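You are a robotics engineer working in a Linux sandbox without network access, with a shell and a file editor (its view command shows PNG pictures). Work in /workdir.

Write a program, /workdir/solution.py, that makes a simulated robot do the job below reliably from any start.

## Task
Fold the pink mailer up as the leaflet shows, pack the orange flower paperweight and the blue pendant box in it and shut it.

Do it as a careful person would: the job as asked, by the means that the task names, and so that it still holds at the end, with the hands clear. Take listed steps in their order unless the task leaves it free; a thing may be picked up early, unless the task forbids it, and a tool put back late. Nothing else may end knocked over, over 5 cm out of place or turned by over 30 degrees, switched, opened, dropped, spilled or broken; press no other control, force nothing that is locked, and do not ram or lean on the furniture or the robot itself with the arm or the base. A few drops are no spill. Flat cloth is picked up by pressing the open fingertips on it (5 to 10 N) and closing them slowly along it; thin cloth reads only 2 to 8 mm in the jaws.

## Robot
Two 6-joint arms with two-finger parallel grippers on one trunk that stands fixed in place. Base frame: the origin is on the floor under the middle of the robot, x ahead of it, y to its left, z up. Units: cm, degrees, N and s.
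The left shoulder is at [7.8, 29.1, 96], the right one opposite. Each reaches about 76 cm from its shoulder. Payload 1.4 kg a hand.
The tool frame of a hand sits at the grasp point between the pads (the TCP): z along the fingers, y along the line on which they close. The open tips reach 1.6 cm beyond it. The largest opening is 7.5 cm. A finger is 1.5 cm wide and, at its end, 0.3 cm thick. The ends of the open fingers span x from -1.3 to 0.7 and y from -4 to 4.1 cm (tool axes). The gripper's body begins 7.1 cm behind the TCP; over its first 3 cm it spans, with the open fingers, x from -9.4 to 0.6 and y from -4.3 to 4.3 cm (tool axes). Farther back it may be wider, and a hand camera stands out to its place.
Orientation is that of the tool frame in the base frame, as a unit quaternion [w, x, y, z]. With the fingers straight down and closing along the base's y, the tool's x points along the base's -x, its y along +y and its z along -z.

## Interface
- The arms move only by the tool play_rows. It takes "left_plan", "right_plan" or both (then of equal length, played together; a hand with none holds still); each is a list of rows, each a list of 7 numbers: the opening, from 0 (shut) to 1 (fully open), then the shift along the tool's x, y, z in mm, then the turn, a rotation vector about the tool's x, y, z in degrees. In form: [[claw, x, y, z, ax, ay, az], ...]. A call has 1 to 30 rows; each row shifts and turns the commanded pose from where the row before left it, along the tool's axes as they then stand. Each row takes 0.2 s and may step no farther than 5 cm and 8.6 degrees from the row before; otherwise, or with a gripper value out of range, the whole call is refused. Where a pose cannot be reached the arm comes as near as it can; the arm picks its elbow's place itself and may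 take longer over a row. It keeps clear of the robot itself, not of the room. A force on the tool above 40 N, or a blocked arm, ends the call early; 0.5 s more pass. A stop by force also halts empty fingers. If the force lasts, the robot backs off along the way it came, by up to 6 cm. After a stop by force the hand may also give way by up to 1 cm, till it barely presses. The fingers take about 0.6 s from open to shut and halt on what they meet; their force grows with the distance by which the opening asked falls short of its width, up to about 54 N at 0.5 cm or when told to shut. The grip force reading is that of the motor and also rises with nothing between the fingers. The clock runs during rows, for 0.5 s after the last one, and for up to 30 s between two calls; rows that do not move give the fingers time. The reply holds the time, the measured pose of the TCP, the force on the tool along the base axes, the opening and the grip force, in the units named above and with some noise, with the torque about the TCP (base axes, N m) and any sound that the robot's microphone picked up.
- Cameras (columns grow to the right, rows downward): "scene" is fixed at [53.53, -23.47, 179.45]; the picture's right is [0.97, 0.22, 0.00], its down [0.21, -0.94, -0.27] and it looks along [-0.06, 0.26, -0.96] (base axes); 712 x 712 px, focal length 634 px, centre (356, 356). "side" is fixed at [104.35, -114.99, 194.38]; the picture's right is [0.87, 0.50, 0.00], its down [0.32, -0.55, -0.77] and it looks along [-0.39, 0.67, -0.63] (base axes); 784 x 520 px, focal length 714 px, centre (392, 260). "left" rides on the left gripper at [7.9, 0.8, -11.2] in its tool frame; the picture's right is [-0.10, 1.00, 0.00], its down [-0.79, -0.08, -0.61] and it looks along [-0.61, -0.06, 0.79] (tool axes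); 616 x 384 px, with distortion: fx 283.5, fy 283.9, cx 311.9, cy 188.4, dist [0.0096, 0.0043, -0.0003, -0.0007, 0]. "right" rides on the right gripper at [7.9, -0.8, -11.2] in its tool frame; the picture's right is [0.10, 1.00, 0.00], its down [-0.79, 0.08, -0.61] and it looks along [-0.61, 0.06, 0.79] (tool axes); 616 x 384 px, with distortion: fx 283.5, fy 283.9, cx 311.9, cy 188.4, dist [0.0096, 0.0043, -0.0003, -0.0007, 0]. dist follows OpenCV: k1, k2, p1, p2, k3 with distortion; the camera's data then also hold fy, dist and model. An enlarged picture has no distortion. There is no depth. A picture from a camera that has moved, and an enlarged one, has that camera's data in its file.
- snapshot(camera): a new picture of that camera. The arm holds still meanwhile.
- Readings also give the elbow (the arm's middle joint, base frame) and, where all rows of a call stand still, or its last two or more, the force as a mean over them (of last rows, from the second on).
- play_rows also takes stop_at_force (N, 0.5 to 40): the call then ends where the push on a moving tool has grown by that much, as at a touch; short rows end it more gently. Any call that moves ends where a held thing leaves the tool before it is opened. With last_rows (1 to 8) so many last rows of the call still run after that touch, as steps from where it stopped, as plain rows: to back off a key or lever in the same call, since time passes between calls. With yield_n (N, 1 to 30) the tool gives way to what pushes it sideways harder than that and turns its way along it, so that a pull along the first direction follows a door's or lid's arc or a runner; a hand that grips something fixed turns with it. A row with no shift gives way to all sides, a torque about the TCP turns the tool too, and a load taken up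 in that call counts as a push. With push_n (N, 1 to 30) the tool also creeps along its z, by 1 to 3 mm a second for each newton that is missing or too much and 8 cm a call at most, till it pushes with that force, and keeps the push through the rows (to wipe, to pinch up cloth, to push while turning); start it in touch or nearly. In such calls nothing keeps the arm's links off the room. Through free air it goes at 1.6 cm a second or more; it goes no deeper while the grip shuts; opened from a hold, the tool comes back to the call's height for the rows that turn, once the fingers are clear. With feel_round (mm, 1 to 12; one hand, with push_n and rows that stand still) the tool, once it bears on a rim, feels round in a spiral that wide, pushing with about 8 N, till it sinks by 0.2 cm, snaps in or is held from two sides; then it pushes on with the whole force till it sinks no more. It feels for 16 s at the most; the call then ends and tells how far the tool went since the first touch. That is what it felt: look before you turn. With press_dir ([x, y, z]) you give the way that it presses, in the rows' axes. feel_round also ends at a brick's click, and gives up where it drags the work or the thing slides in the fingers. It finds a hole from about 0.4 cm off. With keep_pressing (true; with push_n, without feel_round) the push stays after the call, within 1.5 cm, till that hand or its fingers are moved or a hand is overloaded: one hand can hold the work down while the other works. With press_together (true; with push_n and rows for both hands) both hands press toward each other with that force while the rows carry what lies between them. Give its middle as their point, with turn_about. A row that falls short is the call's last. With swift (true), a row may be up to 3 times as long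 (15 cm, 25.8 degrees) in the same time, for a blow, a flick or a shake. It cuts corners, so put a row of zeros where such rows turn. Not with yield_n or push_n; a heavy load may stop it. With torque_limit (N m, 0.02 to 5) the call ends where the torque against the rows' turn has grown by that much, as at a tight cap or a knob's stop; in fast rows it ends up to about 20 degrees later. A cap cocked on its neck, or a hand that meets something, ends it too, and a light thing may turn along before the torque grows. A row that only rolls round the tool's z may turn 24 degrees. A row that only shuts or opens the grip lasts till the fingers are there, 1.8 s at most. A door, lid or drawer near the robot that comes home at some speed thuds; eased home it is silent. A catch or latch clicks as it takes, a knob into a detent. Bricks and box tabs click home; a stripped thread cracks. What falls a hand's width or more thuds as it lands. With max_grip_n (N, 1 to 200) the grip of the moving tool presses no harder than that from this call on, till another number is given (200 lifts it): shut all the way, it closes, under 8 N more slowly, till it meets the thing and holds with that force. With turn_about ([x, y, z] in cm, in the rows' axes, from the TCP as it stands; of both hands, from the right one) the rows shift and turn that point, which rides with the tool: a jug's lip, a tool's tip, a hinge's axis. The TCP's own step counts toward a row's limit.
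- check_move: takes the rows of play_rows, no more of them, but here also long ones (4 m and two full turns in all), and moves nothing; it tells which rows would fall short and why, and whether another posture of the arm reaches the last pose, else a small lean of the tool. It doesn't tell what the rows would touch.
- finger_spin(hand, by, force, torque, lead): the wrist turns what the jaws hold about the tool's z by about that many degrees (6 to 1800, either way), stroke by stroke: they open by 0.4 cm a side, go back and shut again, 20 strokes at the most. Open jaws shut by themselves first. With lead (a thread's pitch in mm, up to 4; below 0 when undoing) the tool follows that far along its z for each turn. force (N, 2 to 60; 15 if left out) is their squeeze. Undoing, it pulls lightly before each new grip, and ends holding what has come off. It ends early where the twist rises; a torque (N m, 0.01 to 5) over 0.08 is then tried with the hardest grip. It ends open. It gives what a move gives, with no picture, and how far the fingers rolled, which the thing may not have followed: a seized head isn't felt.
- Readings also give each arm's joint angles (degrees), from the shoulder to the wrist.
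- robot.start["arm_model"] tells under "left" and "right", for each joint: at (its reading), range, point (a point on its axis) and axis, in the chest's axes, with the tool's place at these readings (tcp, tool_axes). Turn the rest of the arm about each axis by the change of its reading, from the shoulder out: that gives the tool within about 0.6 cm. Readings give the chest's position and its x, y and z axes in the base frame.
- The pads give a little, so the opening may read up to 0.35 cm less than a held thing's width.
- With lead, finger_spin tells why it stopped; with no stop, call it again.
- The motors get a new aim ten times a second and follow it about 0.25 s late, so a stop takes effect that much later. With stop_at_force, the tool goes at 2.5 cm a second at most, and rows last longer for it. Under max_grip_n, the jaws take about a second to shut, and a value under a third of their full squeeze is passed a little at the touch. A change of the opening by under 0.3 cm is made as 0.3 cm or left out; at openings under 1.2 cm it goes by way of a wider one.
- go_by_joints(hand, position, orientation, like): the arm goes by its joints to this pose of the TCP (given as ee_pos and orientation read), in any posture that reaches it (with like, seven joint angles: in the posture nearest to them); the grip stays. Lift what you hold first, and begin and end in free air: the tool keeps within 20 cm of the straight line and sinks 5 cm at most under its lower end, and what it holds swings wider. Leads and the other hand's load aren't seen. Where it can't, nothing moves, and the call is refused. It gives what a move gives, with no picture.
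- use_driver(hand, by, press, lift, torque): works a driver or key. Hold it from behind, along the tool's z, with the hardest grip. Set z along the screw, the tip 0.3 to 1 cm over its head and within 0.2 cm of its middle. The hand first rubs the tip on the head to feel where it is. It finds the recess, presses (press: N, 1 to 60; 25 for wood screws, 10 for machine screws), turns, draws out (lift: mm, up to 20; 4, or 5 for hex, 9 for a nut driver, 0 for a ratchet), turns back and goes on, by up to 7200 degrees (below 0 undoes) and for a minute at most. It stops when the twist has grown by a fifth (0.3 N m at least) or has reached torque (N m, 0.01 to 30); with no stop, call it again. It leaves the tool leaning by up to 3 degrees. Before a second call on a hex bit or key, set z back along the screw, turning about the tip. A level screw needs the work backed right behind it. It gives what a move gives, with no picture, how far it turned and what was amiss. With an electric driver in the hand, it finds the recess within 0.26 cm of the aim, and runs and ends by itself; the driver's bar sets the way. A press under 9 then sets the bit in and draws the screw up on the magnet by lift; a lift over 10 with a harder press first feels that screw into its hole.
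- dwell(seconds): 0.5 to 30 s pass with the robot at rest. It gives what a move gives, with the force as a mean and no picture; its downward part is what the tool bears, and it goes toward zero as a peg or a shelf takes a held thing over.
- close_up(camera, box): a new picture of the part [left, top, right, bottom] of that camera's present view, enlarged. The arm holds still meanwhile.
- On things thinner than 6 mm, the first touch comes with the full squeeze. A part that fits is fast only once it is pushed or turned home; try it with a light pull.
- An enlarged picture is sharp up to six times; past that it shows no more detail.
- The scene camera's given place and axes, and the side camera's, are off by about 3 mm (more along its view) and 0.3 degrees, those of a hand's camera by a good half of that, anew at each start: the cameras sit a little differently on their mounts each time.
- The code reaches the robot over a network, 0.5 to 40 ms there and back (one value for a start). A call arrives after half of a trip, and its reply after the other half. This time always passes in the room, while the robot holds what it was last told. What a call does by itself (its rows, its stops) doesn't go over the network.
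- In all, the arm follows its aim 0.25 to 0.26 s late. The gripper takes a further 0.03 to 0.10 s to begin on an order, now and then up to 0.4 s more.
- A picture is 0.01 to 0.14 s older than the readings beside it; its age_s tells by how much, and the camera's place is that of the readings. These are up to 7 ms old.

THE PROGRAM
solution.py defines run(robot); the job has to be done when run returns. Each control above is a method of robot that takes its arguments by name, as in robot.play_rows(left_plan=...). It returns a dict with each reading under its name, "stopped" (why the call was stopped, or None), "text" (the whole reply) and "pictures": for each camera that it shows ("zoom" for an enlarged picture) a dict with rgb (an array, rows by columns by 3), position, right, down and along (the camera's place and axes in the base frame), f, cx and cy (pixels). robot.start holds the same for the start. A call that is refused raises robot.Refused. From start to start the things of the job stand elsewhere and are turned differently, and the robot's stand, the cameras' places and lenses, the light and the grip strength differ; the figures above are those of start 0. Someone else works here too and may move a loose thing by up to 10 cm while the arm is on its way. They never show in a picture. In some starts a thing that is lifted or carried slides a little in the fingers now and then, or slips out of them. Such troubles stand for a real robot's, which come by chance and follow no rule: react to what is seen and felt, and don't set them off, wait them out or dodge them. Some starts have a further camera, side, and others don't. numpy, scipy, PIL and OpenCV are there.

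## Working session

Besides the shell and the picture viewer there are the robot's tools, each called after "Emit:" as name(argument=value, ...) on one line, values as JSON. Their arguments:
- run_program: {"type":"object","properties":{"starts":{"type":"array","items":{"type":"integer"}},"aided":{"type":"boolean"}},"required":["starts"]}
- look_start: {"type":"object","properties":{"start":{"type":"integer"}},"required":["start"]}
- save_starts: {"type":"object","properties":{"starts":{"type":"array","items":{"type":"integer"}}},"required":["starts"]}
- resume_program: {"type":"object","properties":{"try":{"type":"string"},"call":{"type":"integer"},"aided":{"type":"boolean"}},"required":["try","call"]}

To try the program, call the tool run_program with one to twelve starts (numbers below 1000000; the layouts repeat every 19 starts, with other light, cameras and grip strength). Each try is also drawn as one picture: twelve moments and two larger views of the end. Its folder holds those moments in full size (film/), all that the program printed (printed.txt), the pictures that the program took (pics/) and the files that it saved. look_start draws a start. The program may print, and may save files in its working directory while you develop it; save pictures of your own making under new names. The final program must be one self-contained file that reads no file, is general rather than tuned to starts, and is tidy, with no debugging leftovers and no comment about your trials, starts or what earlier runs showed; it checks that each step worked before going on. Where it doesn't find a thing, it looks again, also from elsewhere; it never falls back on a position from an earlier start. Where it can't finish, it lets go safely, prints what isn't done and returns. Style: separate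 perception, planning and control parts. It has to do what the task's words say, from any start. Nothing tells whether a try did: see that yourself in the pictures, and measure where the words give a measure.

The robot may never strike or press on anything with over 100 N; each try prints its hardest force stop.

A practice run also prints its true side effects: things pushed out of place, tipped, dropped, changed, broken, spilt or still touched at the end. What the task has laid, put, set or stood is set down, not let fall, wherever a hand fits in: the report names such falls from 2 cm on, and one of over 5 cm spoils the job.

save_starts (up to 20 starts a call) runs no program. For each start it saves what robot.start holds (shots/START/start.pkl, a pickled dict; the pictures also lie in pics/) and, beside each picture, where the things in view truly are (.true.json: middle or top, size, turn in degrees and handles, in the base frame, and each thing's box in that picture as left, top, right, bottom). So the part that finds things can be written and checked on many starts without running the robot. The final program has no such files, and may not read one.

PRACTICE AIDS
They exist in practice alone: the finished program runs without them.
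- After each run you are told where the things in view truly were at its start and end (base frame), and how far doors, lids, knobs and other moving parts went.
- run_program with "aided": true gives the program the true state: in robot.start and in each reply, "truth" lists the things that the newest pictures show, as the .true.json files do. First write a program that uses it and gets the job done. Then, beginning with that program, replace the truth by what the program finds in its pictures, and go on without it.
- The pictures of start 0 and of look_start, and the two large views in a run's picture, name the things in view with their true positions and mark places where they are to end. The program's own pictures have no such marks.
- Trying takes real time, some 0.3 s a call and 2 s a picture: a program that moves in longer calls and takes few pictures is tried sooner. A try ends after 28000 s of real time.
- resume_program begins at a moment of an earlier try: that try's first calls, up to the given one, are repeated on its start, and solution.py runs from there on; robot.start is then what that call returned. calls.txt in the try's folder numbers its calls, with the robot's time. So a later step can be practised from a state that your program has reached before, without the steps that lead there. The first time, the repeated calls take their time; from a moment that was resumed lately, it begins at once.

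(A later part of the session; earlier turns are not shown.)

Emit:
run_program(starts=[147,132,149,150,151,152,153,154,157,162,164,166], aided=true)

```text
start 147: the program ran to its end; ended at 2069 s after 1021 calls; force stops 0; side effects: none; picture: runs/110_start147/film.png
truly, at the start (base frame, cm): pink mailer middle [22.6, 9.7, 74.1], turned -50.0 degrees; orange flower paperweight middle [57.6, 11.7, 76.2], turned 161.0 degrees; pink mailer inside top [22.9, 10.0, 74.3], turned -50.0 degrees; blue pendant box middle [54.2, 1.8, 76.1], turned 166.0 degrees; pink mailer tuck flap middle [40.0, 24.2, 74.1], turned to -0.0 degrees (shut 90.0, open 0.0); pink mailer lid middle [34.4, 19.6, 74.1], turned to -0.0 degrees (shut 90.0, open 0.0); pink mailer left lid wing middle [28.4, 27.0, 74.1], turned to 0.0 degrees (shut 90.0, open 0.0); pink mailer back wall middle [28.6, 14.7, 74.1], turned to -0.0 degrees (shut 90.0, open 0.0); pink mailer right lid wing middle [40.6, 12.3, 74.1], turned to 0.0 degrees (shut 90.0, open 0.0); pink mailer left back ear middle [21.6, 22.9, 74.1], turned to 0.0 degrees (shut 90.0, open 0.0); pink mailer right back ear middle [35.3, 6.4, 74.1], turned to 0.0 degrees (shut 90.0, open 0.0); pink mailer left outer wall middle [15.2, 18.6, 74.1], turned to -0.0 degrees (shut 90.0, open 0.0); mailer leaflet middle [60.3, 42.7, 87.3], turned -56.0 degrees; pink mailer left wall top middle [13.3, 20.9, 74.1], turned to -0.0 degrees (shut 90.0, open 0.0); pink mailer left inner wall middle [11.5, 23.1, 74.1], turned to 0.0 degrees (shut 90.0, open 0.0); pink mailer right outer wall middle [29.9, 0.9, 74.1], turned to -0.0 degrees (shut 90.0, open 0.0)
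truly, at the end (base frame, cm): pink mailer middle [40.4, 18.1, 74.1], turned -83.0 degrees; orange flower paperweight middle [41.6, 14.9, 75.4], turned -127.0 degrees; pink mailer inside top [40.8, 18.1, 74.3], turned -83.0 degrees; blue pendant box middle [40.1, 21.4, 75.3], turned 95.0 degrees; pink mailer left wall top middle [39.4, 26.5, 79.4], turned to 91.4 degrees (shut 90.0, open 0.0); pink mailer left front ear middle [36.5, 26.1, 76.7], turned to 89.4 degrees (shut 90.0, open 0.0); pink mailer left lid wing middle [39.5, 25.7, 77.3], turned to 90.1 degrees (shut 90.0, open 0.0); pink mailer left outer wall middle [39.4, 26.9, 76.8], turned to 89.5 degrees (shut 90.0, open 0.0); pink mailer left inner wall middle [39.4, 26.1, 76.9], turned to 87.9 degrees (shut 90.0, open 0.0); pink mailer left back ear middle [42.2, 26.9, 76.6], turned to 89.4 degrees (shut 90.0, open 0.0); pink mailer lid middle [40.5, 18.1, 79.2], turned to 91.0 degrees (shut 90.0, open 0.0); pink mailer front wall middle [35.3, 17.4, 76.8], turned to 89.1 degrees (shut 90.0, open 0.0); pink mailer tuck flap middle [35.6, 17.5, 76.7], turned to 88.5 degrees (shut 90.0, open 0.0); pink mailer back wall middle [45.5, 18.7, 76.8], turned to 91.4 degrees (shut 90.0, open 0.0); pink mailer right wall top middle [41.5, 9.6, 79.5], turned to 80.2 degrees (shut 90.0, open 0.0); pink mailer right lid wing middle [41.4, 10.5, 77.3], turned to 92.5 degrees (shut 90.0, open 0.0)
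truly, parts that move: pink mailer tuck flap turns from 90 (shut) to 0 (open) degrees: -0 at the start, -0 to 138.6 on the way, 88.5 at the end; pink mailer lid turns from 90 (shut) to 0 (open) degrees: -0 at the start, -8.8 to 91.3 on the way, 91 at the end; pink mailer left lid wing turns from 90 (shut) to 0 (open) degrees: 0 at the start, 0 to 151.7 on the way, 90.1 at the end; pink mailer back wall turns from 90 (shut) to 0 (open) degrees: -0 at the start, -0 to 91.5 on the way, 91.4 at the end; pink mailer right lid wing turns from 90 (shut) to 0 (open) degrees: 0 at the start, -4.3 to 155 on the way, 92.5 at the end; pink mailer left back ear turns from 90 (shut) to 0 (open) degrees: 0 at the start, 0 to 145.5 on the way, 89.4 at the end; pink mailer right back ear turns from 90 (shut) to 0 (open) degrees: 0 at the start, 0 to 151.7 on the way, 89.4 at the end; pink mailer left outer wall turns from 90 (shut) to 0 (open) degrees: -0 at the start, -0.7 to 90.5 on the way, 89.5 at the end
5  0.11] 
MARK 903  stage 7 t 0 real 3197
STEP fold in the right lid wing call 903
  plan right 16
   in_place [-0.01  0.02  0.02] 0.92 200
LOOK [ 40.1   18.16 -82.61] FW=91 BW=92 L=-2 TF=1 RFE=88 RBE=90 ROW=91 RWT=80 RIW=100 RLW=94 LFE=108 LBE=88 LOW=90 LWT=80 LIW=100 LLW=90 agree 0.92 cpu 3.3
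TRUE [ 40.6  18.3 -83. ] FW=90 BW=90 RFE=89 RBE=89 ROW=90 RWT=80 RIW=99 RLW=93 LFE=89 LBE=89 LOW=90 LWT=87 LIW=92 LLW=90 | err [-0.5  -0.14  0.39] LFE=19 LWT=-7 LIW=8
MARK 926  stage 7 t 0 real 3294
STAGE tuck the lid in
STEP bend the tuck flap call 926
  plan right 12
   in_place [-0.    0.    0.09] 0.91 194
LOOK [ 40.56  18.41 -82.49] FW=91 BW=90 L=-1 TF=56 RFE=88 RBE=89 ROW=91 RWT=80 RIW=100 RLW=95 LFE=108 LBE=88 LOW=90 LWT=80 LIW=100 LLW=90 agree 0.94 cpu 2.9
TRUE [ 41.1  18.5 -82. ] FW=90 BW=89 TF=56 RFE=89 RBE=89 ROW=90 RWT=80 RIW=99 RLW=92 LFE=89 LBE=89 LOW=90 LWT=92 LIW=88 LLW=90 | err [-0.54 -0.09 -0.49] LFE=19 LWT=-12 LIW=12
MARK 948  stage 8 t 0 real 3408
STEP fold in the tuck flap call 948
  plan left 1
   in_place [0.   0.   0.05] 0.94 230
LOOK [ 39.88  18.48 -82.81] FW=91 BW=91 L=-2 TF=83 RFE=88 RBE=89 ROW=91 RWT=80 RIW=100 RLW=94 LFE=108 LBE=88 LOW=90 LWT=80 LIW=100 LLW=90 agree 0.93 cpu 2.8
TRUE [ 40.4  18.6 -83. ] FW=90 BW=90 L=-1 TF=83 RFE=89 RBE=89 ROW=90 RWT=80 RIW=99 RLW=92 LFE=89 LBE=89 LOW=90 LWT=91 LIW=88 LLW=90 | err [-0.52 -0.12  0.19] LFE=19 LWT=-11 LIW=12
MARK 970  stage 8 t 0 real 3462
STEP tip the lid call 970
  plan left 8
   in_place [ 0.   -0.    0.14] 0.93 216
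TEXT 988 ['stopped in row 1 (left hand): the held thing left the tool; the commanded pose is now the measured one']
LOOK [ 40.16  18.   -82.67] FW=91 BW=91 L=32 TF=85 RFE=88 RBE=89 ROW=92 RWT=80 RIW=100 RLW=94 LFE=108 LBE=88 LOW=90 LWT=80 LIW=100 LLW=90 agree 0.92 cpu 6.5
TRUE [ 40.7  18.1 -83. ] FW=90 BW=91 L=33 TF=84 RFE=90 RBE=89 ROW=90 RWT=80 RIW=99 RLW=92 LFE=89 LBE=89 LOW=90 LWT=91 LIW=88 LLW=90 | err [-0.54 -0.1   0.33] LFE=19 LWT=-11 LIW=12
MARK 996  stage 8 t 0 real 3524
STEP shut the lid call 996
  plan left 0
   in_place [0.   0.   0.06] 0.93 228
LOOK [ 39.94  17.94 -82.81] FW=89 BW=93 L=91 TF=86 RFE=88 RBE=89 ROW=91 RWT=80 RIW=100 RLW=51 LFE=108 LBE=88 LOW=90 LWT=80 LIW=100 LLW=67 agree 0.88 cpu 7.0
TRUE [ 40.4  18.1 -83. ] FW=89 BW=91 L=91 TF=88 RFE=89 RBE=89 ROW=90 RWT=80 RIW=99 RLW=92 LFE=89 LBE=89 LOW=90 LWT=91 LIW=88 LLW=90 | err [-0.46 -0.16  0.19] RLW=-41 LFE=19 LWT=-11 LIW=12 LLW=-23
MARK 1021  stage 8 t 0 real 3634

start 132: the program ran to its end; ended at 1995 s after 1040 calls; force stops 2, the hardest at 40 N; side effects: none; picture: runs/110_start132/film.png
truly, at the start (base frame, cm): pink mailer middle [46.5, 23.8, 74.1], turned -114.0 degrees; orange flower paperweight middle [49.0, -13.9, 76.2], turned -143.0 degrees; pink mailer inside top [46.9, 23.6, 74.3], turned -114.0 degrees; blue pendant box middle [55.3, -22.3, 76.1], turned -138.0 degrees; pink mailer left front ear middle [43.9, 36.7, 74.1], turned to -0.0 degrees (shut 90.0, open 0.0); pink mailer front wall middle [39.4, 26.9, 74.1], turned to 0.0 degrees (shut 90.0, open 0.0); pink mailer left wall top middle [52.4, 37.0, 74.1], turned to -0.0 degrees (shut 90.0, open 0.0); pink mailer left outer wall middle [51.2, 34.3, 74.1], turned to -0.0 degrees (shut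 90.0, open 0.0); pink mailer left inner wall middle [53.6, 39.6, 74.1], turned to -0.0 degrees (shut 90.0, open 0.0); pink mailer right front ear middle [35.2, 17.1, 74.1], turned to -0.0 degrees (shut 90.0, open 0.0); purple gift board middle [52.6, -18.7, 74.5], turned -143.0 degrees
truly, at the end (base frame, cm): pink mailer middle [41.2, 14.3, 74.1], turned -79.0 degrees; orange flower paperweight middle [49.0, -13.9, 76.2], turned -143.0 degrees; pink mailer inside top [41.6, 14.4, 74.3], turned -79.0 degrees; blue pendant box middle [55.3, -22.3, 76.1], turned -138.0 degrees; pink mailer left inner wall middle [38.0, 31.0, 75.7], turned to 32.7 degrees (shut 90.0, open 0.0); pink mailer left front ear middle [36.6, 22.7, 76.6], turned to 74.2 degrees (shut 90.0, open 0.0); pink mailer left wall top middle [38.5, 28.6, 74.2], turned to -0.0 degrees (shut 90.0, open 0.0); pink mailer left lid wing middle [51.2, 26.0, 81.9], turned to 0.1 degrees (shut 90.0, open 0.0); pink mailer left back ear middle [44.7, 23.7, 77.5], turned to 89.2 degrees (shut 90.0, open 0.0); pink mailer left outer wall middle [39.0, 25.6, 74.2], turned to 0.8 degrees (shut 90.0, open 0.0); pink mailer front wall middle [36.2, 13.4, 76.8], turned to 91.0 degrees (shut 90.0, open 0.0); pink mailer lid middle [53.0, 16.5, 81.8], turned to -0.1 degrees (shut 90.0, open 0.0); pink mailer tuck flap middle [57.7, 17.4, 87.3], turned to 0.0 degrees (shut 90.0, open 0.0); pink mailer back wall middle [48.0, 15.6, 76.1], turned to 48.4 degrees (shut 90.0, open 0.0); pink mailer right inner wall middle [43.0, 4.4, 80.4], turned to 69.0 degrees (shut 90.0, open 0.0); pink mailer right front ear middle [39.9, 5.4, 76.6], turned to 89.7 degrees (shut 90.0, open 0.0)
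truly, parts that move: pink mailer left front ear turns from 90 (shut) to 0 (open) degrees: -0 at the start, -53.9 to 154.5 on the way, 74.2 at the end; pink mailer front wall turns from 90 (shut) to 0 (open) degrees: 0 at the start, 0 to 153.6 on the way, 91 at the end; pink mailer left wall top turns from 90 (shut) to 0 (open) degrees: -0 at the start, -0.2 to 2.2 on the way, -0 at the end; pink mailer left outer wall turns from 90 (shut) to 0 (open) degrees: -0 at the start, -0.1 to 5.6 on the way, 0.8 at the end; pink mailer left inner wall turns from 90 (shut) to 0 (open) degrees: -0 at the start, -0.4 to 63.1 on the way, 32.7 at the end; pink mailer right front ear turns from 90 (shut) to 0 (open) degrees: -0 at the start, -53.9 to 162.1 on the way, 89.7 at the end; pink mailer right outer wall turns from 90 (shut) to 0 (open) degrees: -0 at the start, -0.8 to 90.5 on the way, 51.9 at the end; pink mailer right wall top turns from 90 (shut) to 0 (open) degrees: -0 at the start, -9 to 97.9 on the way, 25 at the end
 -82]
   plan_move (array([ 49.,  20., -82.]), 'left', np.float64(0.1), [array([-3.  , -5.31,  3.3 ])]) cpu 3.2
LOOK [ 48.86  19.89 -82.41] FW=85 BW=48 L=-1 TF=2 RFE=90 RBE=77 ROW=39 RWT=26 RIW=38 RLW=-2 LFE=88 LBE=90 LOW=1 LWT=-2 LIW=35 agree 0.90 cpu 1.9
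TRUE [ 48.3  19.8 -82. ] FW=84 BW=47 RFE=89 RBE=88 ROW=41 RWT=9 RIW=53 RLW=-1 LFE=87 LBE=89 LIW=33 | err [ 0.56  0.09 -0.41] RBE=-10 RWT=17 RIW=-15
MARK 727  stage 5 t 0 real 2779
  plan right 24
LOOK [ 49.05  17.39 -70.32] FW=89 BW=49 L=-1 TF=2 RFE=89 RBE=85 ROW=40 RWT=29 RIW=46 RLW=-1 LFE=85 LBE=90 LOW=1 LWT=-2 LIW=35 agree 0.90 cpu 6.5
TRUE [ 48.5  17.3 -70. ] FW=88 BW=48 RFE=88 RBE=88 ROW=52 RWT=23 RIW=69 RLW=-1 LFE=82 LBE=89 LIW=33 | err [ 0.55  0.09 -0.32] RBE=-3 ROW=-12 RWT=6 RIW=-23 LFE=3
MARK 813  stage 5 t 0 real 3093
STEP roll in the right side call 813
  plan right 24
LOOK [ 49.13  16.91 -67.39] FW=87 BW=49 TF=2 RFE=93 RBE=80 ROW=23 RWT=47 RIW=45 LFE=81 LBE=87 LOW=1 LWT=-3 LIW=35 agree 0.91 cpu 6.2
TRUE [ 48.6  16.9 -67. ] FW=87 BW=49 RFE=78 RBE=79 ROW=24 RWT=23 RIW=68 RLW=-1 LFE=79 LBE=86 LIW=33 | err [ 0.53  0.01 -0.39] RFE=15 RWT=23 RIW=-23
MARK 900  stage 5 t 0 real 3334
STEP roll in the right side call 900
   find_place [ 43  14 -82] cpu 4.0
  move to [ 43  14 -82]
   plan_move (array([ 43.,  14., -82.]), 'left', np.float64(0.1), [array([-3. , -5.3,  3.3])]) cpu 3.2
LOOK [ 42.42  14.44 -80.28] FW=87 BW=48 L=-2 TF=2 RFE=92 RBE=80 ROW=23 RWT=45 RIW=48 LFE=80 LBE=86 LOW=2 LWT=-3 LIW=34 agree 0.93 cpu 1.9
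TRUE [ 41.8  14.4 -80. ] FW=87 BW=47 RFE=78 RBE=79 ROW=25 RWT=23 RIW=68 RLW=-1 LFE=79 LBE=86 LIW=33 | err [ 0.62  0.04 -0.28] RFE=14 RWT=22 RIW=-21 LWT=-3
MARK 912  stage 5 t 0 real 3365
  plan right 20
LOOK [ 42.01  14.41 -80.15] FW=83 BW=49 L=-2 TF=2 RFE=4 RBE=88 ROW=50 RWT=39 RIW=120 RLW=-1 LFE=79 LBE=91 LOW=2 LWT=-2 LIW=35 agree 0.88 cpu 12.9
TRUE [ 41.5  14.3 -80. ] FW=91 BW=49 RFE=89 RBE=88 ROW=52 RWT=25 RIW=69 RLW=-2 LFE=74 LBE=90 LIW=33 | err [ 0.51  0.11 -0.15] FW=-8 RFE=-85 RWT=14 RIW=51 LFE=5
MARK 978  stage 5 t 0 real 3574
STEP roll in the right side call 978
  plan right 21
LOOK [ 41.74  14.41 -79.41] FW=83 BW=49 L=-1 TF=2 RFE=4 RBE=88 ROW=50 RWT=54 RIW=34 LFE=79 LBE=90 LOW=3 LWT=-3 LIW=35 agree 0.86 cpu 5.7
TRUE [ 41.2  14.3 -79. ] FW=91 BW=48 RFE=90 RBE=88 ROW=52 RWT=25 RIW=69 RLW=-1 LFE=74 LBE=89 LIW=33 | err [ 0.54  0.11 -0.41] FW=-8 RFE=-86 RWT=29 RIW=-35 LFE=5
MARK 1040  stage 5 t 0 real 3844
STUCK failed to roll in the right side

start 149: the program ran to its end; ended at 1725 s after 867 calls; force stops 0; side effects: none; picture: runs/110_start149/film.png
truly, at the start (base frame, cm): pink mailer middle [27.0, 10.5, 74.1], turned -46.0 degrees; orange flower paperweight middle [55.2, -23.0, 76.2], turned -17.0 degrees; pink mailer inside top [27.3, 10.7, 74.3], turned -46.0 degrees; blue pendant box middle [58.3, -13.0, 76.1], turned -12.0 degrees; pink mailer back wall middle [32.6, 15.9, 74.1], turned to -0.0 degrees (shut 90.0, open 0.0); pink mailer right back ear middle [40.0, 8.1, 74.1], turned to 0.0 degrees (shut 90.0, open 0.0); pink mailer right outer wall middle [35.0, 2.2, 74.1], turned to -0.0 degrees (shut 90.0, open 0.0); pink mailer lid middle [38.1, 21.2, 74.1], turned to -0.0 degrees (shut 90.0, open 0.0); pink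 mailer front wall middle [21.4, 5.0, 74.1], turned to 0.0 degrees (shut 90.0, open 0.0); pink mailer right wall top middle [37.1, 0.1, 74.1], turned to -0.0 degrees (shut 90.0, open 0.0); pink mailer right lid wing middle [44.8, 14.4, 74.1], turned to 0.0 degrees (shut 90.0, open 0.0); pink mailer right front ear middle [29.0, -2.6, 74.1], turned to -0.0 degrees (shut 90.0, open 0.0); pink mailer left back ear middle [25.0, 23.5, 74.1], turned to 0.0 degrees (shut 90.0, open 0.0); pink mailer left outer wall middle [19.0, 18.7, 74.1], turned to -0.0 degrees (shut 90.0, open 0.0); pink mailer right inner wall middle [39.1, -2.0, 74.1], turned to -0.0 degrees (shut 90.0, open 0.0); pink mailer left lid wing middle [31.4, 28.2, 74.1], turned to 0.0 degrees (shut 90.0, open 0.0)
truly, at the end (base frame, cm): pink mailer middle [42.1, 13.0, 74.1], turned -81.0 degrees; orange flower paperweight middle [43.7, 9.6, 75.4], turned 40.0 degrees; pink mailer inside top [42.5, 13.1, 74.3], turned -81.0 degrees; blue pendant box middle [42.2, 16.4, 75.3], turned -84.0 degrees; pink mailer left wall top middle [40.8, 21.4, 79.5], turned to 80.3 degrees (shut 90.0, open 0.0); pink mailer left front ear middle [37.9, 21.0, 76.7], turned to 89.4 degrees (shut 90.0, open 0.0); pink mailer left outer wall middle [40.8, 21.7, 76.8], turned to 89.6 degrees (shut 90.0, open 0.0); pink mailer left lid wing middle [41.0, 20.6, 77.3], turned to 91.0 degrees (shut 90.0, open 0.0); pink mailer left inner wall middle [40.9, 21.0, 77.0], turned to 98.8 degrees (shut 90.0, open 0.0); pink mailer left back ear middle [43.6, 21.8, 76.6], turned to 89.5 degrees (shut 90.0, open 0.0); pink mailer lid middle [42.2, 13.0, 79.2], turned to 90.9 degrees (shut 90.0, open 0.0); pink mailer front wall middle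 [37.0, 12.2, 76.8], turned to 89.1 degrees (shut 90.0, open 0.0); pink mailer tuck flap middle [37.3, 12.2, 76.7], turned to 88.6 degrees (shut 90.0, open 0.0); pink mailer back wall middle [47.2, 13.8, 76.8], turned to 91.4 degrees (shut 90.0, open 0.0); pink mailer right wall top middle [43.4, 4.6, 79.5], turned to 80.9 degrees (shut 90.0, open 0.0); pink mailer right lid wing middle [43.3, 5.5, 77.3], turned to 92.2 degrees (shut 90.0, open 0.0)
truly, parts that move: pink mailer back wall turns from 90 (shut) to 0 (open) degrees: -0 at the start, -0.1 to 91.5 on the way, 91.4 at the end; pink mailer right back ear turns from 90 (shut) to 0 (open) degrees: 0 at the start, 0 to 153.2 on the way, 89.4 at the end; pink mailer right outer wall turns from 90 (shut) to 0 (open) degrees: -0 at the start, -0.1 to 90.7 on the way, 89.5 at the end; pink mailer lid turns from 90 (shut) to 0 (open) degrees: -0 at the start, -9.3 to 91.3 on the way, 90.9 at the end; pink mailer front wall turns from 90 (shut) to 0 (open) degrees: 0 at the start, 0 to 159.2 on the way, 89.1 at the end; pink mailer right wall top turns from 90 (shut) to 0 (open) degrees: -0 at the start, -0.1 to 96.4 on the way, 80.9 at the end; pink mailer right lid wing turns from 90 (shut) to 0 (open) degrees: 0 at the start, 0 to 154.6 on the way, 92.2 at the end; pink mailer right front ear turns from 90 (shut) to 0 (open) degrees: -0 at the start, -73 to 169.1 on the way, 89.4 at the end
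=81 RIW=98 RLW=63 LFE=90 LBE=89 LOW=90 LWT=80 LIW=99 LLW=91 | err [-0.92  0.24  0.86] 
MARK 747  stage 7 t 0 real 2471
STEP fold in the right lid wing call 747
  plan right 17
   in_place [0.   0.02 0.06] 0.93 219
LOOK [ 41.19  13.79 -79.95] FW=92 BW=91 RFE=88 RBE=88 ROW=92 RWT=80 RIW=100 RLW=94 LFE=92 LBE=90 LOW=90 LWT=80 LIW=100 LLW=92 agree 0.95 cpu 3.4
TRUE [ 42.1  13.5 -80. ] FW=91 BW=90 RFE=90 RBE=89 ROW=90 RWT=81 RIW=98 RLW=92 LFE=90 LBE=90 LOW=90 LWT=80 LIW=99 LLW=91 | err [-0.91  0.29  0.05] 
MARK 772  stage 7 t 0 real 2569
STAGE tuck the lid in
STEP bend the tuck flap call 772
  plan right 14
   in_place [-0.01  0.02  0.  ] 0.94 185
LOOK [ 41.35  14.03 -80.06] FW=91 BW=90 L=-2 TF=53 RFE=92 RBE=88 ROW=92 RWT=80 RIW=100 RLW=95 LFE=92 LBE=90 LOW=90 LWT=80 LIW=100 LLW=91 agree 0.97 cpu 7.3
TRUE [ 42.3  13.7 -80. ] FW=91 BW=89 TF=52 RFE=90 RBE=89 ROW=90 RWT=81 RIW=98 RLW=92 LFE=90 LBE=89 LOW=90 LWT=80 LIW=99 LLW=91 | err [-0.95  0.33 -0.06] 
MARK 796  stage 8 t 0 real 2677
STEP fold in the tuck flap call 796
  plan left 1
   in_place [-0.    0.01 -0.07] 0.97 290
TEXT 810 ['stopped in row 3 (left hand): the held thing left the tool; the commanded pose is now the measured one']
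LOOK [ 41.2   13.85 -80.23] FW=91 BW=91 L=-2 TF=84 RFE=92 RBE=88 ROW=93 RWT=80 RIW=100 RLW=94 LFE=92 LBE=90 LOW=90 LWT=80 LIW=100 LLW=92 agree 0.96 cpu 5.5
TRUE [ 42.1  13.6 -81. ] FW=91 BW=90 L=-1 TF=83 RFE=90 RBE=89 ROW=90 RWT=81 RIW=98 RLW=92 LFE=89 LBE=89 LOW=90 LWT=80 LIW=99 LLW=91 | err [-0.9   0.25  0.77] ROW=3
MARK 820  stage 8 t 0 real 2747
STEP tip the lid call 820
  plan left 7
   in_place [ 0.    0.01 -0.08] 0.96 235
LOOK [ 41.11  13.34 -80.55] FW=92 BW=91 L=31 TF=85 RFE=96 RBE=88 ROW=91 RWT=80 RIW=100 RLW=96 LFE=92 LBE=90 LOW=90 LWT=80 LIW=100 LLW=94 agree 0.94 cpu 13.4
TRUE [ 42.  13. -81.] FW=91 BW=91 L=31 TF=83 RFE=90 RBE=89 ROW=90 RWT=81 RIW=98 RLW=92 LFE=90 LBE=90 LOW=90 LWT=80 LIW=99 LLW=91 | err [-0.89  0.34  0.45] RFE=7 RLW=3 LLW=3
MARK 842  stage 8 t 0 real 2830
STEP shut the lid call 842
  plan left 0
   in_place [-0.    0.01 -0.01] 0.93 200
LOOK [ 41.18  13.29 -80.83] FW=90 BW=92 L=90 TF=85 RFE=96 RBE=88 ROW=91 RWT=80 RIW=100 RLW=88 LFE=112 LBE=90 LOW=90 LWT=80 LIW=100 LLW=66 agree 0.95 cpu 20.9
TRUE [ 42.1  13.  -81. ] FW=89 BW=91 L=91 TF=89 RFE=89 RBE=89 ROW=90 RWT=81 RIW=98 RLW=92 LFE=89 LBE=90 LOW=90 LWT=80 LIW=99 LLW=91 | err [-0.92  0.29  0.17] TF=-4 RFE=7 RLW=-4 LFE=22 LLW=-25
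MARK 867  stage 8 t 0 real 2952

start 150: the program ran to its end; ended at 2330 s after 1243 calls; force stops 0; side effects: none; picture: runs/110_start150/film.png
truly, at the start (base frame, cm): pink mailer middle [38.3, 10.7, 74.1], turned -7.0 degrees; orange flower paperweight middle [60.4, -5.4, 76.2], turned 138.0 degrees; pink mailer inside top [38.4, 11.1, 74.3], turned -7.0 degrees; blue pendant box middle [53.4, -13.3, 76.1], turned 143.0 degrees; pink mailer back wall middle [39.3, 18.5, 74.1], turned to -0.0 degrees (shut 90.0, open 0.0); pink mailer left back ear middle [28.6, 19.6, 74.1], turned to 0.0 degrees (shut 90.0, open 0.0); pink mailer lid middle [40.2, 26.1, 74.1], turned to -0.0 degrees (shut 90.0, open 0.0); pink mailer left lid wing middle [30.6, 27.3, 74.1], turned to 0.0 degrees (shut 90.0, open 0.0); pink mailer left outer wall middle [26.9, 12.1, 74.1], turned to -0.0 degrees (shut 90.0, open 0.0); pink mailer left wall top middle [24.0, 12.5, 74.1], turned to -0.0 degrees (shut 90.0, open 0.0); pink mailer right back ear middle [49.9, 17.1, 74.1], turned to 0.0 degrees (shut 90.0, open 0.0); pink mailer left inner wall middle [21.1, 12.8, 74.1], turned to -0.0 degrees (shut 90.0, open 0.0); pink mailer front wall middle [37.4, 3.0, 74.1], turned to 0.0 degrees (shut 90.0, open 0.0); pink mailer right lid wing middle [49.7, 25.0, 74.1], turned to 0.0 degrees (shut 90.0, open 0.0); pink mailer tuck flap middle [41.0, 33.3, 74.1], turned to -0.0 degrees (shut 90.0, open 0.0); pink mailer left front ear middle [26.8, 4.4, 74.1], turned to -0.0 degrees (shut 90.0, open 0.0)
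truly, at the end (base frame, cm): pink mailer middle [40.5, 19.9, 74.1], turned -73.0 degrees; orange flower paperweight middle [60.4, -5.4, 76.2], turned 138.0 degrees; pink mailer inside top [40.9, 20.0, 74.3], turned -73.0 degrees; blue pendant box middle [53.4, -13.3, 76.1], turned 143.0 degrees; pink mailer left lid wing middle [42.0, 29.4, 84.6], turned to 57.2 degrees (shut 90.0, open 0.0); pink mailer tuck flap middle [46.4, 21.7, 91.7], turned to -0.0 degrees (shut 90.0, open 0.0); pink mailer lid middle [46.0, 21.5, 84.4], turned to -1.1 degrees (shut 90.0, open 0.0); pink mailer left front ear middle [35.3, 27.2, 76.6], turned to 91.2 degrees (shut 90.0, open 0.0); pink mailer left inner wall middle [35.7, 36.2, 75.5], turned to 32.0 degrees (shut 90.0, open 0.0); pink mailer left back ear middle [40.9, 29.5, 76.8], turned to 74.0 degrees (shut 90.0, open 0.0); pink mailer left wall top middle [36.4, 33.8, 74.2], turned to 0.1 degrees (shut 90.0, open 0.0); pink mailer left outer wall middle [37.2, 30.9, 74.2], turned to 0.1 degrees (shut 90.0, open 0.0); pink mailer front wall middle [35.6, 18.4, 76.8], turned to 90.5 degrees (shut 90.0, open 0.0); pink mailer back wall middle [45.6, 21.4, 76.8], turned to 87.5 degrees (shut 90.0, open 0.0); pink mailer right lid wing middle [48.7, 12.3, 84.5], turned to -1.2 degrees (shut 90.0, open 0.0); pink mailer right wall top middle [42.9, 11.7, 79.5], turned to 76.8 degrees (shut 90.0, open 0.0)
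truly, parts that move: pink mailer back wall turns from 90 (shut) to 0 (open) degrees: -0 at the start, -0.1 to 91.5 on the way, 87.5 at the end; pink mailer left back ear turns from 90 (shut) to 0 (open) degrees: 0 at the start, -1.7 to 153.8 on the way, 74 at the end; pink mailer lid turns from 90 (shut) to 0 (open) degrees: -0 at the start, -1.4 to -0 on the way, -1.1 at the end; pink mailer left lid wing turns from 90 (shut) to 0 (open) degrees: 0 at the start, -0.1 to 102.2 on the way, 57.2 at the end; pink mailer left outer wall turns from 90 (shut) to 0 (open) degrees: -0 at the start, -3.5 to 7 on the way, 0.1 at the end; pink mailer left wall top turns from 90 (shut) to 0 (open) degrees: -0 at the start, -13 to 74.5 on the way, 0.1 at the end; pink mailer right back ear turns from 90 (shut) to 0 (open) degrees: 0 at the start, 0 to 150.1 on the way, 89.4 at the end; pink mailer left inner wall turns from 90 (shut) to 0 (open) degrees: -0 at the start, -0 to 100.6 on the way, 32 at the end
=90 RWT=80 RIW=99 RLW=-1 LFE=90 LBE=85 LWT=12 LIW=51 | err [ 0.23  0.35 -0.19] LWT=-20 LIW=19
MARK 979  stage 5 t 0 real 3272
STEP roll in the left side call 979
  plan left 22
LOOK [ 42.4   14.63 -80.25] FW=91 BW=90 RFE=85 RBE=90 ROW=91 RWT=80 RIW=100 RLW=-1 LFE=77 LBE=92 LOW=-3 LWT=33 LIW=31 agree 0.92 cpu 11.9
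TRUE [ 42.2  14.3 -80. ] FW=90 BW=90 RFE=90 RBE=89 ROW=90 RWT=79 RIW=100 RLW=-1 LFE=76 LBE=92 LWT=11 LIW=51 | err [ 0.2   0.33 -0.25] RFE=-4 LWT=22 LIW=-20
MARK 1067  stage 5 t 0 real 3524
STEP roll in the left side call 1067
   find_place [ 40.81  24.96 -63.83] cpu 40.6
  move to [ 40.81  24.96 -63.83]
   plan_move (array([ 40.81,  24.96, -63.83]), 'left', np.float64(0.1), [array([ 3.  , -5.09,  3.3 ])]) cpu 3.1
LOOK [ 40.21  25.15 -63.67] FW=91 BW=90 RFE=85 RBE=90 ROW=90 RWT=80 RIW=100 LFE=78 LBE=93 LOW=-4 LWT=32 LIW=30 agree 0.91 cpu 1.8
TRUE [ 40.   24.9 -64. ] FW=91 BW=90 RFE=90 RBE=89 ROW=90 RWT=79 RIW=100 RLW=-1 LFE=76 LBE=92 LWT=11 LIW=51 | err [0.21 0.25 0.33] RFE=-5 LOW=-4 LWT=21 LIW=-21
MARK 1080  stage 5 t 0 real 3611
   find_place [ 39.9   25.32 -69.2 ] cpu 50.4
  move to [ 39.9   25.32 -69.2 ]
  plan left 113
LOOK [ 40.77  25.1  -64.64] FW=90 BW=88 L=-2 RFE=85 RBE=90 ROW=90 RWT=80 RIW=100 RLW=-1 LFE=91 LBE=75 LWT=-3 LIW=21 LLW=52 agree 0.90 cpu 11.8
TRUE [ 40.6  24.8 -65. ] FW=90 BW=87 L=-1 RFE=90 RBE=89 ROW=90 RWT=78 RIW=102 RLW=-1 LFE=89 LBE=74 LIW=30 LLW=52 | err [0.17 0.3  0.36] RFE=-5 LIW=-9
MARK 1148  stage 5 t 0 real 3974
STEP roll in the left side call 1148
   find_place [ 41  20 -74] cpu 9.3
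  move to [ 41  20 -74]
   plan_move (array([ 41.,  20., -74.]), 'left', np.float64(0.1), [array([ 3.  , -5.13,  3.3 ])]) cpu 2.8
LOOK [ 40.8   19.85 -74.07] FW=91 BW=88 L=-1 RFE=88 RBE=90 ROW=91 RWT=80 RIW=100 RLW=-1 LFE=90 LBE=75 LOW=-2 LWT=-1 LIW=24 LLW=52 agree 0.90 cpu 2.9
TRUE [ 40.6  19.6 -74. ] FW=90 BW=87 L=-1 RFE=90 RBE=89 ROW=90 RWT=78 RIW=102 RLW=-1 LFE=89 LBE=74 LIW=30 LLW=52 | err [ 0.2   0.25 -0.07] LIW=-7
MARK 1161  stage 5 t 0 real 4015
   find_place [ 41  20 -74] cpu 9.3
  move to [ 41  20 -74]
  plan left 82
LOOK [ 40.74  20.19 -73.31] FW=91 BW=88 L=-2 RFE=92 RBE=90 ROW=91 RWT=80 RIW=100 RLW=-1 LFE=92 LBE=75 LOW=-2 LWT=9 LIW=25 LLW=57 agree 0.92 cpu 8.6
TRUE [ 40.5  19.9 -73. ] FW=90 BW=88 L=-1 RFE=90 RBE=89 ROW=90 RWT=77 RIW=102 RLW=-1 LFE=91 LBE=74 LIW=32 LLW=57 | err [ 0.24  0.29 -0.31] RWT=3 LWT=8 LIW=-7
MARK 1243  stage 5 t 0 real 4379
STUCK failed to roll in the left side

start 151: the program ran to its end; ended at 1912 s after 1085 calls; force stops 1, the hardest at 40 N; side effects: none; picture: runs/110_start151/film.png
truly, at the start (base frame, cm): pink mailer middle [46.5, 23.8, 74.1], turned -114.0 degrees; orange flower paperweight middle [49.0, -13.9, 76.2], turned -143.0 degrees; pink mailer inside top [46.9, 23.6, 74.3], turned -114.0 degrees; blue pendant box middle [55.3, -22.3, 76.1], turned -138.0 degrees; pink mailer left front ear middle [43.9, 36.7, 74.1], turned to -0.0 degrees (shut 90.0, open 0.0); pink mailer front wall middle [39.4, 26.9, 74.1], turned to 0.0 degrees (shut 90.0, open 0.0); pink mailer left wall top middle [52.4, 37.0, 74.1], turned to -0.0 degrees (shut 90.0, open 0.0); pink mailer left outer wall middle [51.2, 34.3, 74.1], turned to -0.0 degrees (shut 90.0, open 0.0); pink mailer left inner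 wall middle [53.6, 39.6, 74.1], turned to -0.0 degrees (shut 90.0, open 0.0); purple gift board middle [52.6, -18.7, 74.5], turned -143.0 degrees; pink mailer right front ear middle [35.2, 17.1, 74.1], turned to -0.0 degrees (shut 90.0, open 0.0)
truly, at the end (base frame, cm): pink mailer middle [43.0, 19.7, 74.1], turned -69.0 degrees; orange flower paperweight middle [49.0, -13.9, 76.2], turned -143.0 degrees; pink mailer inside top [43.4, 19.8, 74.3], turned -69.0 degrees; blue pendant box middle [55.3, -22.3, 76.1], turned -138.0 degrees; pink mailer left inner wall middle [37.4, 34.3, 76.6], turned to 70.0 degrees (shut 90.0, open 0.0); pink mailer left front ear middle [36.8, 27.1, 76.7], turned to 71.6 degrees (shut 90.0, open 0.0); pink mailer left back ear middle [44.6, 29.7, 77.5], turned to 82.9 degrees (shut 90.0, open 0.0); pink mailer left lid wing middle [50.7, 33.0, 81.9], turned to 0.0 degrees (shut 90.0, open 0.0); pink mailer left wall top middle [37.8, 33.2, 74.2], turned to 0.7 degrees (shut 90.0, open 0.0); pink mailer left outer wall middle [38.9, 30.4, 74.2], turned to 0.2 degrees (shut 90.0, open 0.0); pink mailer front wall middle [38.1, 17.8, 76.8], turned to 88.1 degrees (shut 90.0, open 0.0); pink mailer lid middle [54.1, 24.0, 81.9], turned to 0.1 degrees (shut 90.0, open 0.0); pink mailer tuck flap middle [58.6, 25.7, 87.4], turned to -0.0 degrees (shut 90.0, open 0.0); pink mailer back wall middle [49.5, 22.2, 76.2], turned to 48.7 degrees (shut 90.0, open 0.0); pink mailer right front ear middle [43.4, 9.4, 76.7], turned to 56.7 degrees (shut 90.0, open 0.0); pink mailer right back ear middle [50.8, 13.8, 77.5], turned to 94.0 degrees (shut 90.0, open 0.0)
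truly, parts that move: pink mailer left front ear turns from 90 (shut) to 0 (open) degrees: -0 at the start, -38.2 to 150.5 on the way, 71.6 at the end; pink mailer front wall turns from 90 (shut) to 0 (open) degrees: 0 at the start, 0 to 149.3 on the way, 88.1 at the end; pink mailer left wall top turns from 90 (shut) to 0 (open) degrees: -0 at the start, -0.1 to 0.9 on the way, 0.7 at the end; pink mailer left outer wall turns from 90 (shut) to 0 (open) degrees: -0 at the start, -0.1 to 2.5 on the way, 0.2 at the end; pink mailer left inner wall turns from 90 (shut) to 0 (open) degrees: -0 at the start, -0 to 127.2 on the way, 70 at the end; pink mailer right front ear turns from 90 (shut) to 0 (open) degrees: -0 at the start, -38.2 to 151.9 on the way, 56.7 at the end; pink mailer right outer wall turns from 90 (shut) to 0 (open) degrees: -0 at the start, -1.6 to 4.6 on the way, 0 at the end; pink mailer right wall top turns from 90 (shut) to 0 (open) degrees: -0 at the start, -0.1 to 76.4 on the way, 20.4 at the end
 FW=84 BW=49 RFE=72 RBE=94 RWT=14 RIW=55 LFE=76 LBE=89 LIW=70 | err [0.64 0.11 0.05] RFE=17 RWT=-5 RIW=4
MARK 820  stage 5 t 0 real 2638
STEP roll in the right side call 820
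  plan right 26
TEXT 875 ['right hand out of reach, approached as far as the arm can: row 7 (row 7: the arm would meet the other arm; short by 0.4 cm and 1.0 degrees)']
Trying to roll in the right side: an arm fell short
TEXT 881 ['left hand out of reach, approached as far as the arm can: row 1 (row 1: the arm would meet the other arm; short by 0.8 cm and 1.0 degrees)']
LOOK [ 41.44  20.11 -81.83] FW=88 BW=49 TF=1 RFE=89 RBE=95 RWT=19 RIW=61 LFE=75 LBE=90 LOW=2 LWT=-1 LIW=72 LLW=1 agree 0.91 cpu 5.5
TRUE [ 40.8  20.  -82. ] FW=88 BW=49 RFE=72 RBE=94 RWT=20 RIW=60 RLW=-1 LFE=73 LBE=89 LIW=70 | err [0.64 0.11 0.17] RFE=17
MARK 889  stage 5 t 0 real 2830
STEP roll in the right side call 889
   find_place [ 47  20 -82] cpu 6.8
  move to [ 47  20 -82]
   plan_move (array([ 47.,  20., -82.]), 'left', np.float64(0.1), [array([-3.  , -5.24,  3.3 ])]) cpu 3.0
LOOK [ 46.91  19.88 -82.17] FW=87 BW=48 TF=1 RFE=87 RBE=95 RWT=20 RIW=62 LFE=74 LBE=90 LOW=2 LWT=-1 LIW=71 agree 0.93 cpu 1.8
TRUE [ 46.3  19.8 -82. ] FW=87 BW=48 RFE=72 RBE=94 RWT=20 RIW=60 RLW=-1 LFE=73 LBE=89 LIW=70 | err [ 0.61  0.08 -0.17] RFE=15
MARK 902  stage 5 t 0 real 2870
   find_place [ 43  20 -82] cpu 6.9
  move to [ 43  20 -82]
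   plan_move (array([ 43.,  20., -82.]), 'left', np.float64(0.1), [array([-3.  , -5.29,  3.3 ])]) cpu 3.0
LOOK [ 42.84  20.12 -81.99] FW=87 BW=47 TF=1 RFE=87 RBE=95 RWT=19 RIW=62 LFE=74 LBE=90 LOW=2 LWT=-1 LIW=72 agree 0.91 cpu 1.7
TRUE [ 42.2  20.1 -82. ] FW=87 BW=47 RFE=72 RBE=94 RWT=20 RIW=60 RLW=-1 LFE=73 LBE=89 LIW=70 | err [0.64 0.02 0.01] RFE=15
MARK 914  stage 5 t 0 real 2909
  plan right 26
LOOK [ 42.77  19.84 -76.37] FW=90 BW=48 TF=1 RFE=86 RBE=95 RWT=9 RIW=59 LFE=73 LBE=86 LOW=1 LIW=72 LLW=1 agree 0.92 cpu 5.7
TRUE [ 42.2  19.7 -76. ] FW=89 BW=49 RFE=72 RBE=94 RWT=13 RIW=55 RLW=-1 LFE=72 LBE=84 LIW=70 | err [ 0.57  0.14 -0.37] RFE=14 RWT=-4 RIW=4
MARK 993  stage 5 t 0 real 3178
STEP roll in the right side call 993
  plan right 24
LOOK [ 43.64  19.77 -68.97] FW=88 BW=49 TF=1 RFE=86 RBE=95 RWT=16 RIW=64 LFE=73 LBE=84 LOW=1 LIW=72 agree 0.91 cpu 8.0
TRUE [ 43.   19.7 -69. ] FW=88 BW=49 RFE=57 RBE=94 RWT=20 RIW=60 RLW=-1 LFE=72 LBE=83 LIW=70 | err [0.64 0.07 0.03] RFE=29 RWT=-4 RIW=4
MARK 1085  stage 5 t 0 real 3432
STUCK failed to roll in the right side

start 152: the program ran to its end; ended at 2105 s after 1031 calls; force stops 0; side effects: none; picture: runs/110_start152/film.png
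truly, at the start (base frame, cm): pink mailer middle [39.1, 13.8, 74.1], turned -58.0 degrees; orange flower paperweight middle [53.4, -9.9, 76.2], turned -124.0 degrees; pink mailer inside top [39.4, 14.0, 74.3], turned -58.0 degrees; blue pendant box middle [62.1, -15.8, 76.1], turned -119.0 degrees; pink mailer front wall middle [32.5, 9.6, 74.1], turned to 0.0 degrees (shut 90.0, open 0.0); pink mailer left front ear middle [26.9, 18.8, 74.1], turned to -0.0 degrees (shut 90.0, open 0.0); pink mailer left outer wall middle [33.0, 23.5, 74.1], turned to -0.0 degrees (shut 90.0, open 0.0); pink mailer left wall top middle [31.4, 26.0, 74.1], turned to -0.0 degrees (shut 90.0, open 0.0); pink mailer right front ear middle [38.2, 0.6, 74.1], turned to -0.0 degrees (shut 90.0, open 0.0); pink mailer back wall middle [45.7, 17.9, 74.1], turned to -0.0 degrees (shut 90.0, open 0.0); pink mailer left inner wall middle [29.9, 28.5, 74.1], turned to -0.0 degrees (shut 90.0, open 0.0); pink mailer right outer wall middle [45.2, 4.0, 74.1], turned to -0.0 degrees (shut 90.0, open 0.0); pink mailer left back ear middle [39.9, 26.9, 74.1], turned to 0.0 degrees (shut 90.0, open 0.0); pink mailer right wall top middle [46.7, 1.5, 74.1], turned to -0.0 degrees (shut 90.0, open 0.0); pink mailer right back ear middle [51.2, 8.7, 74.1], turned to 0.0 degrees (shut 90.0, open 0.0); pink mailer right inner wall middle [48.3, -1.0, 74.1], turned to -0.0 degrees (shut 90.0, open 0.0)
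truly, at the end (base frame, cm): pink mailer middle [42.4, 13.0, 74.1], turned -81.0 degrees; orange flower paperweight middle [43.2, 10.0, 75.4], turned -85.0 degrees; pink mailer inside top [42.8, 13.1, 74.3], turned -81.0 degrees; blue pendant box middle [42.0, 16.5, 75.3], turned -82.0 degrees; pink mailer left wall top middle [41.0, 21.5, 79.5], turned to 84.8 degrees (shut 90.0, open 0.0); pink mailer left front ear middle [38.1, 21.0, 76.7], turned to 89.4 degrees (shut 90.0, open 0.0); pink mailer left outer wall middle [41.0, 21.8, 76.8], turned to 89.5 degrees (shut 90.0, open 0.0); pink mailer left lid wing middle [41.2, 20.6, 77.3], turned to 91.9 degrees (shut 90.0, open 0.0); pink mailer left inner wall middle [41.1, 21.1, 76.9], turned to 94.4 degrees (shut 90.0, open 0.0); pink mailer left back ear middle [43.9, 21.9, 76.6], turned to 89.4 degrees (shut 90.0, open 0.0); pink mailer lid middle [42.4, 13.1, 79.2], turned to 91.3 degrees (shut 90.0, open 0.0); pink mailer front wall middle [37.2, 12.2, 76.8], turned to 89.3 degrees (shut 90.0, open 0.0); pink mailer tuck flap middle [37.5, 12.3, 76.7], turned to 88.2 degrees (shut 90.0, open 0.0); pink mailer back wall middle [47.4, 13.8, 76.8], turned to 91.1 degrees (shut 90.0, open 0.0); pink mailer right wall top middle [43.7, 4.6, 79.5], turned to 85.6 degrees (shut 90.0, open 0.0); mailer leaflet middle [61.1, 44.1, 87.3], turned -34.0 degrees
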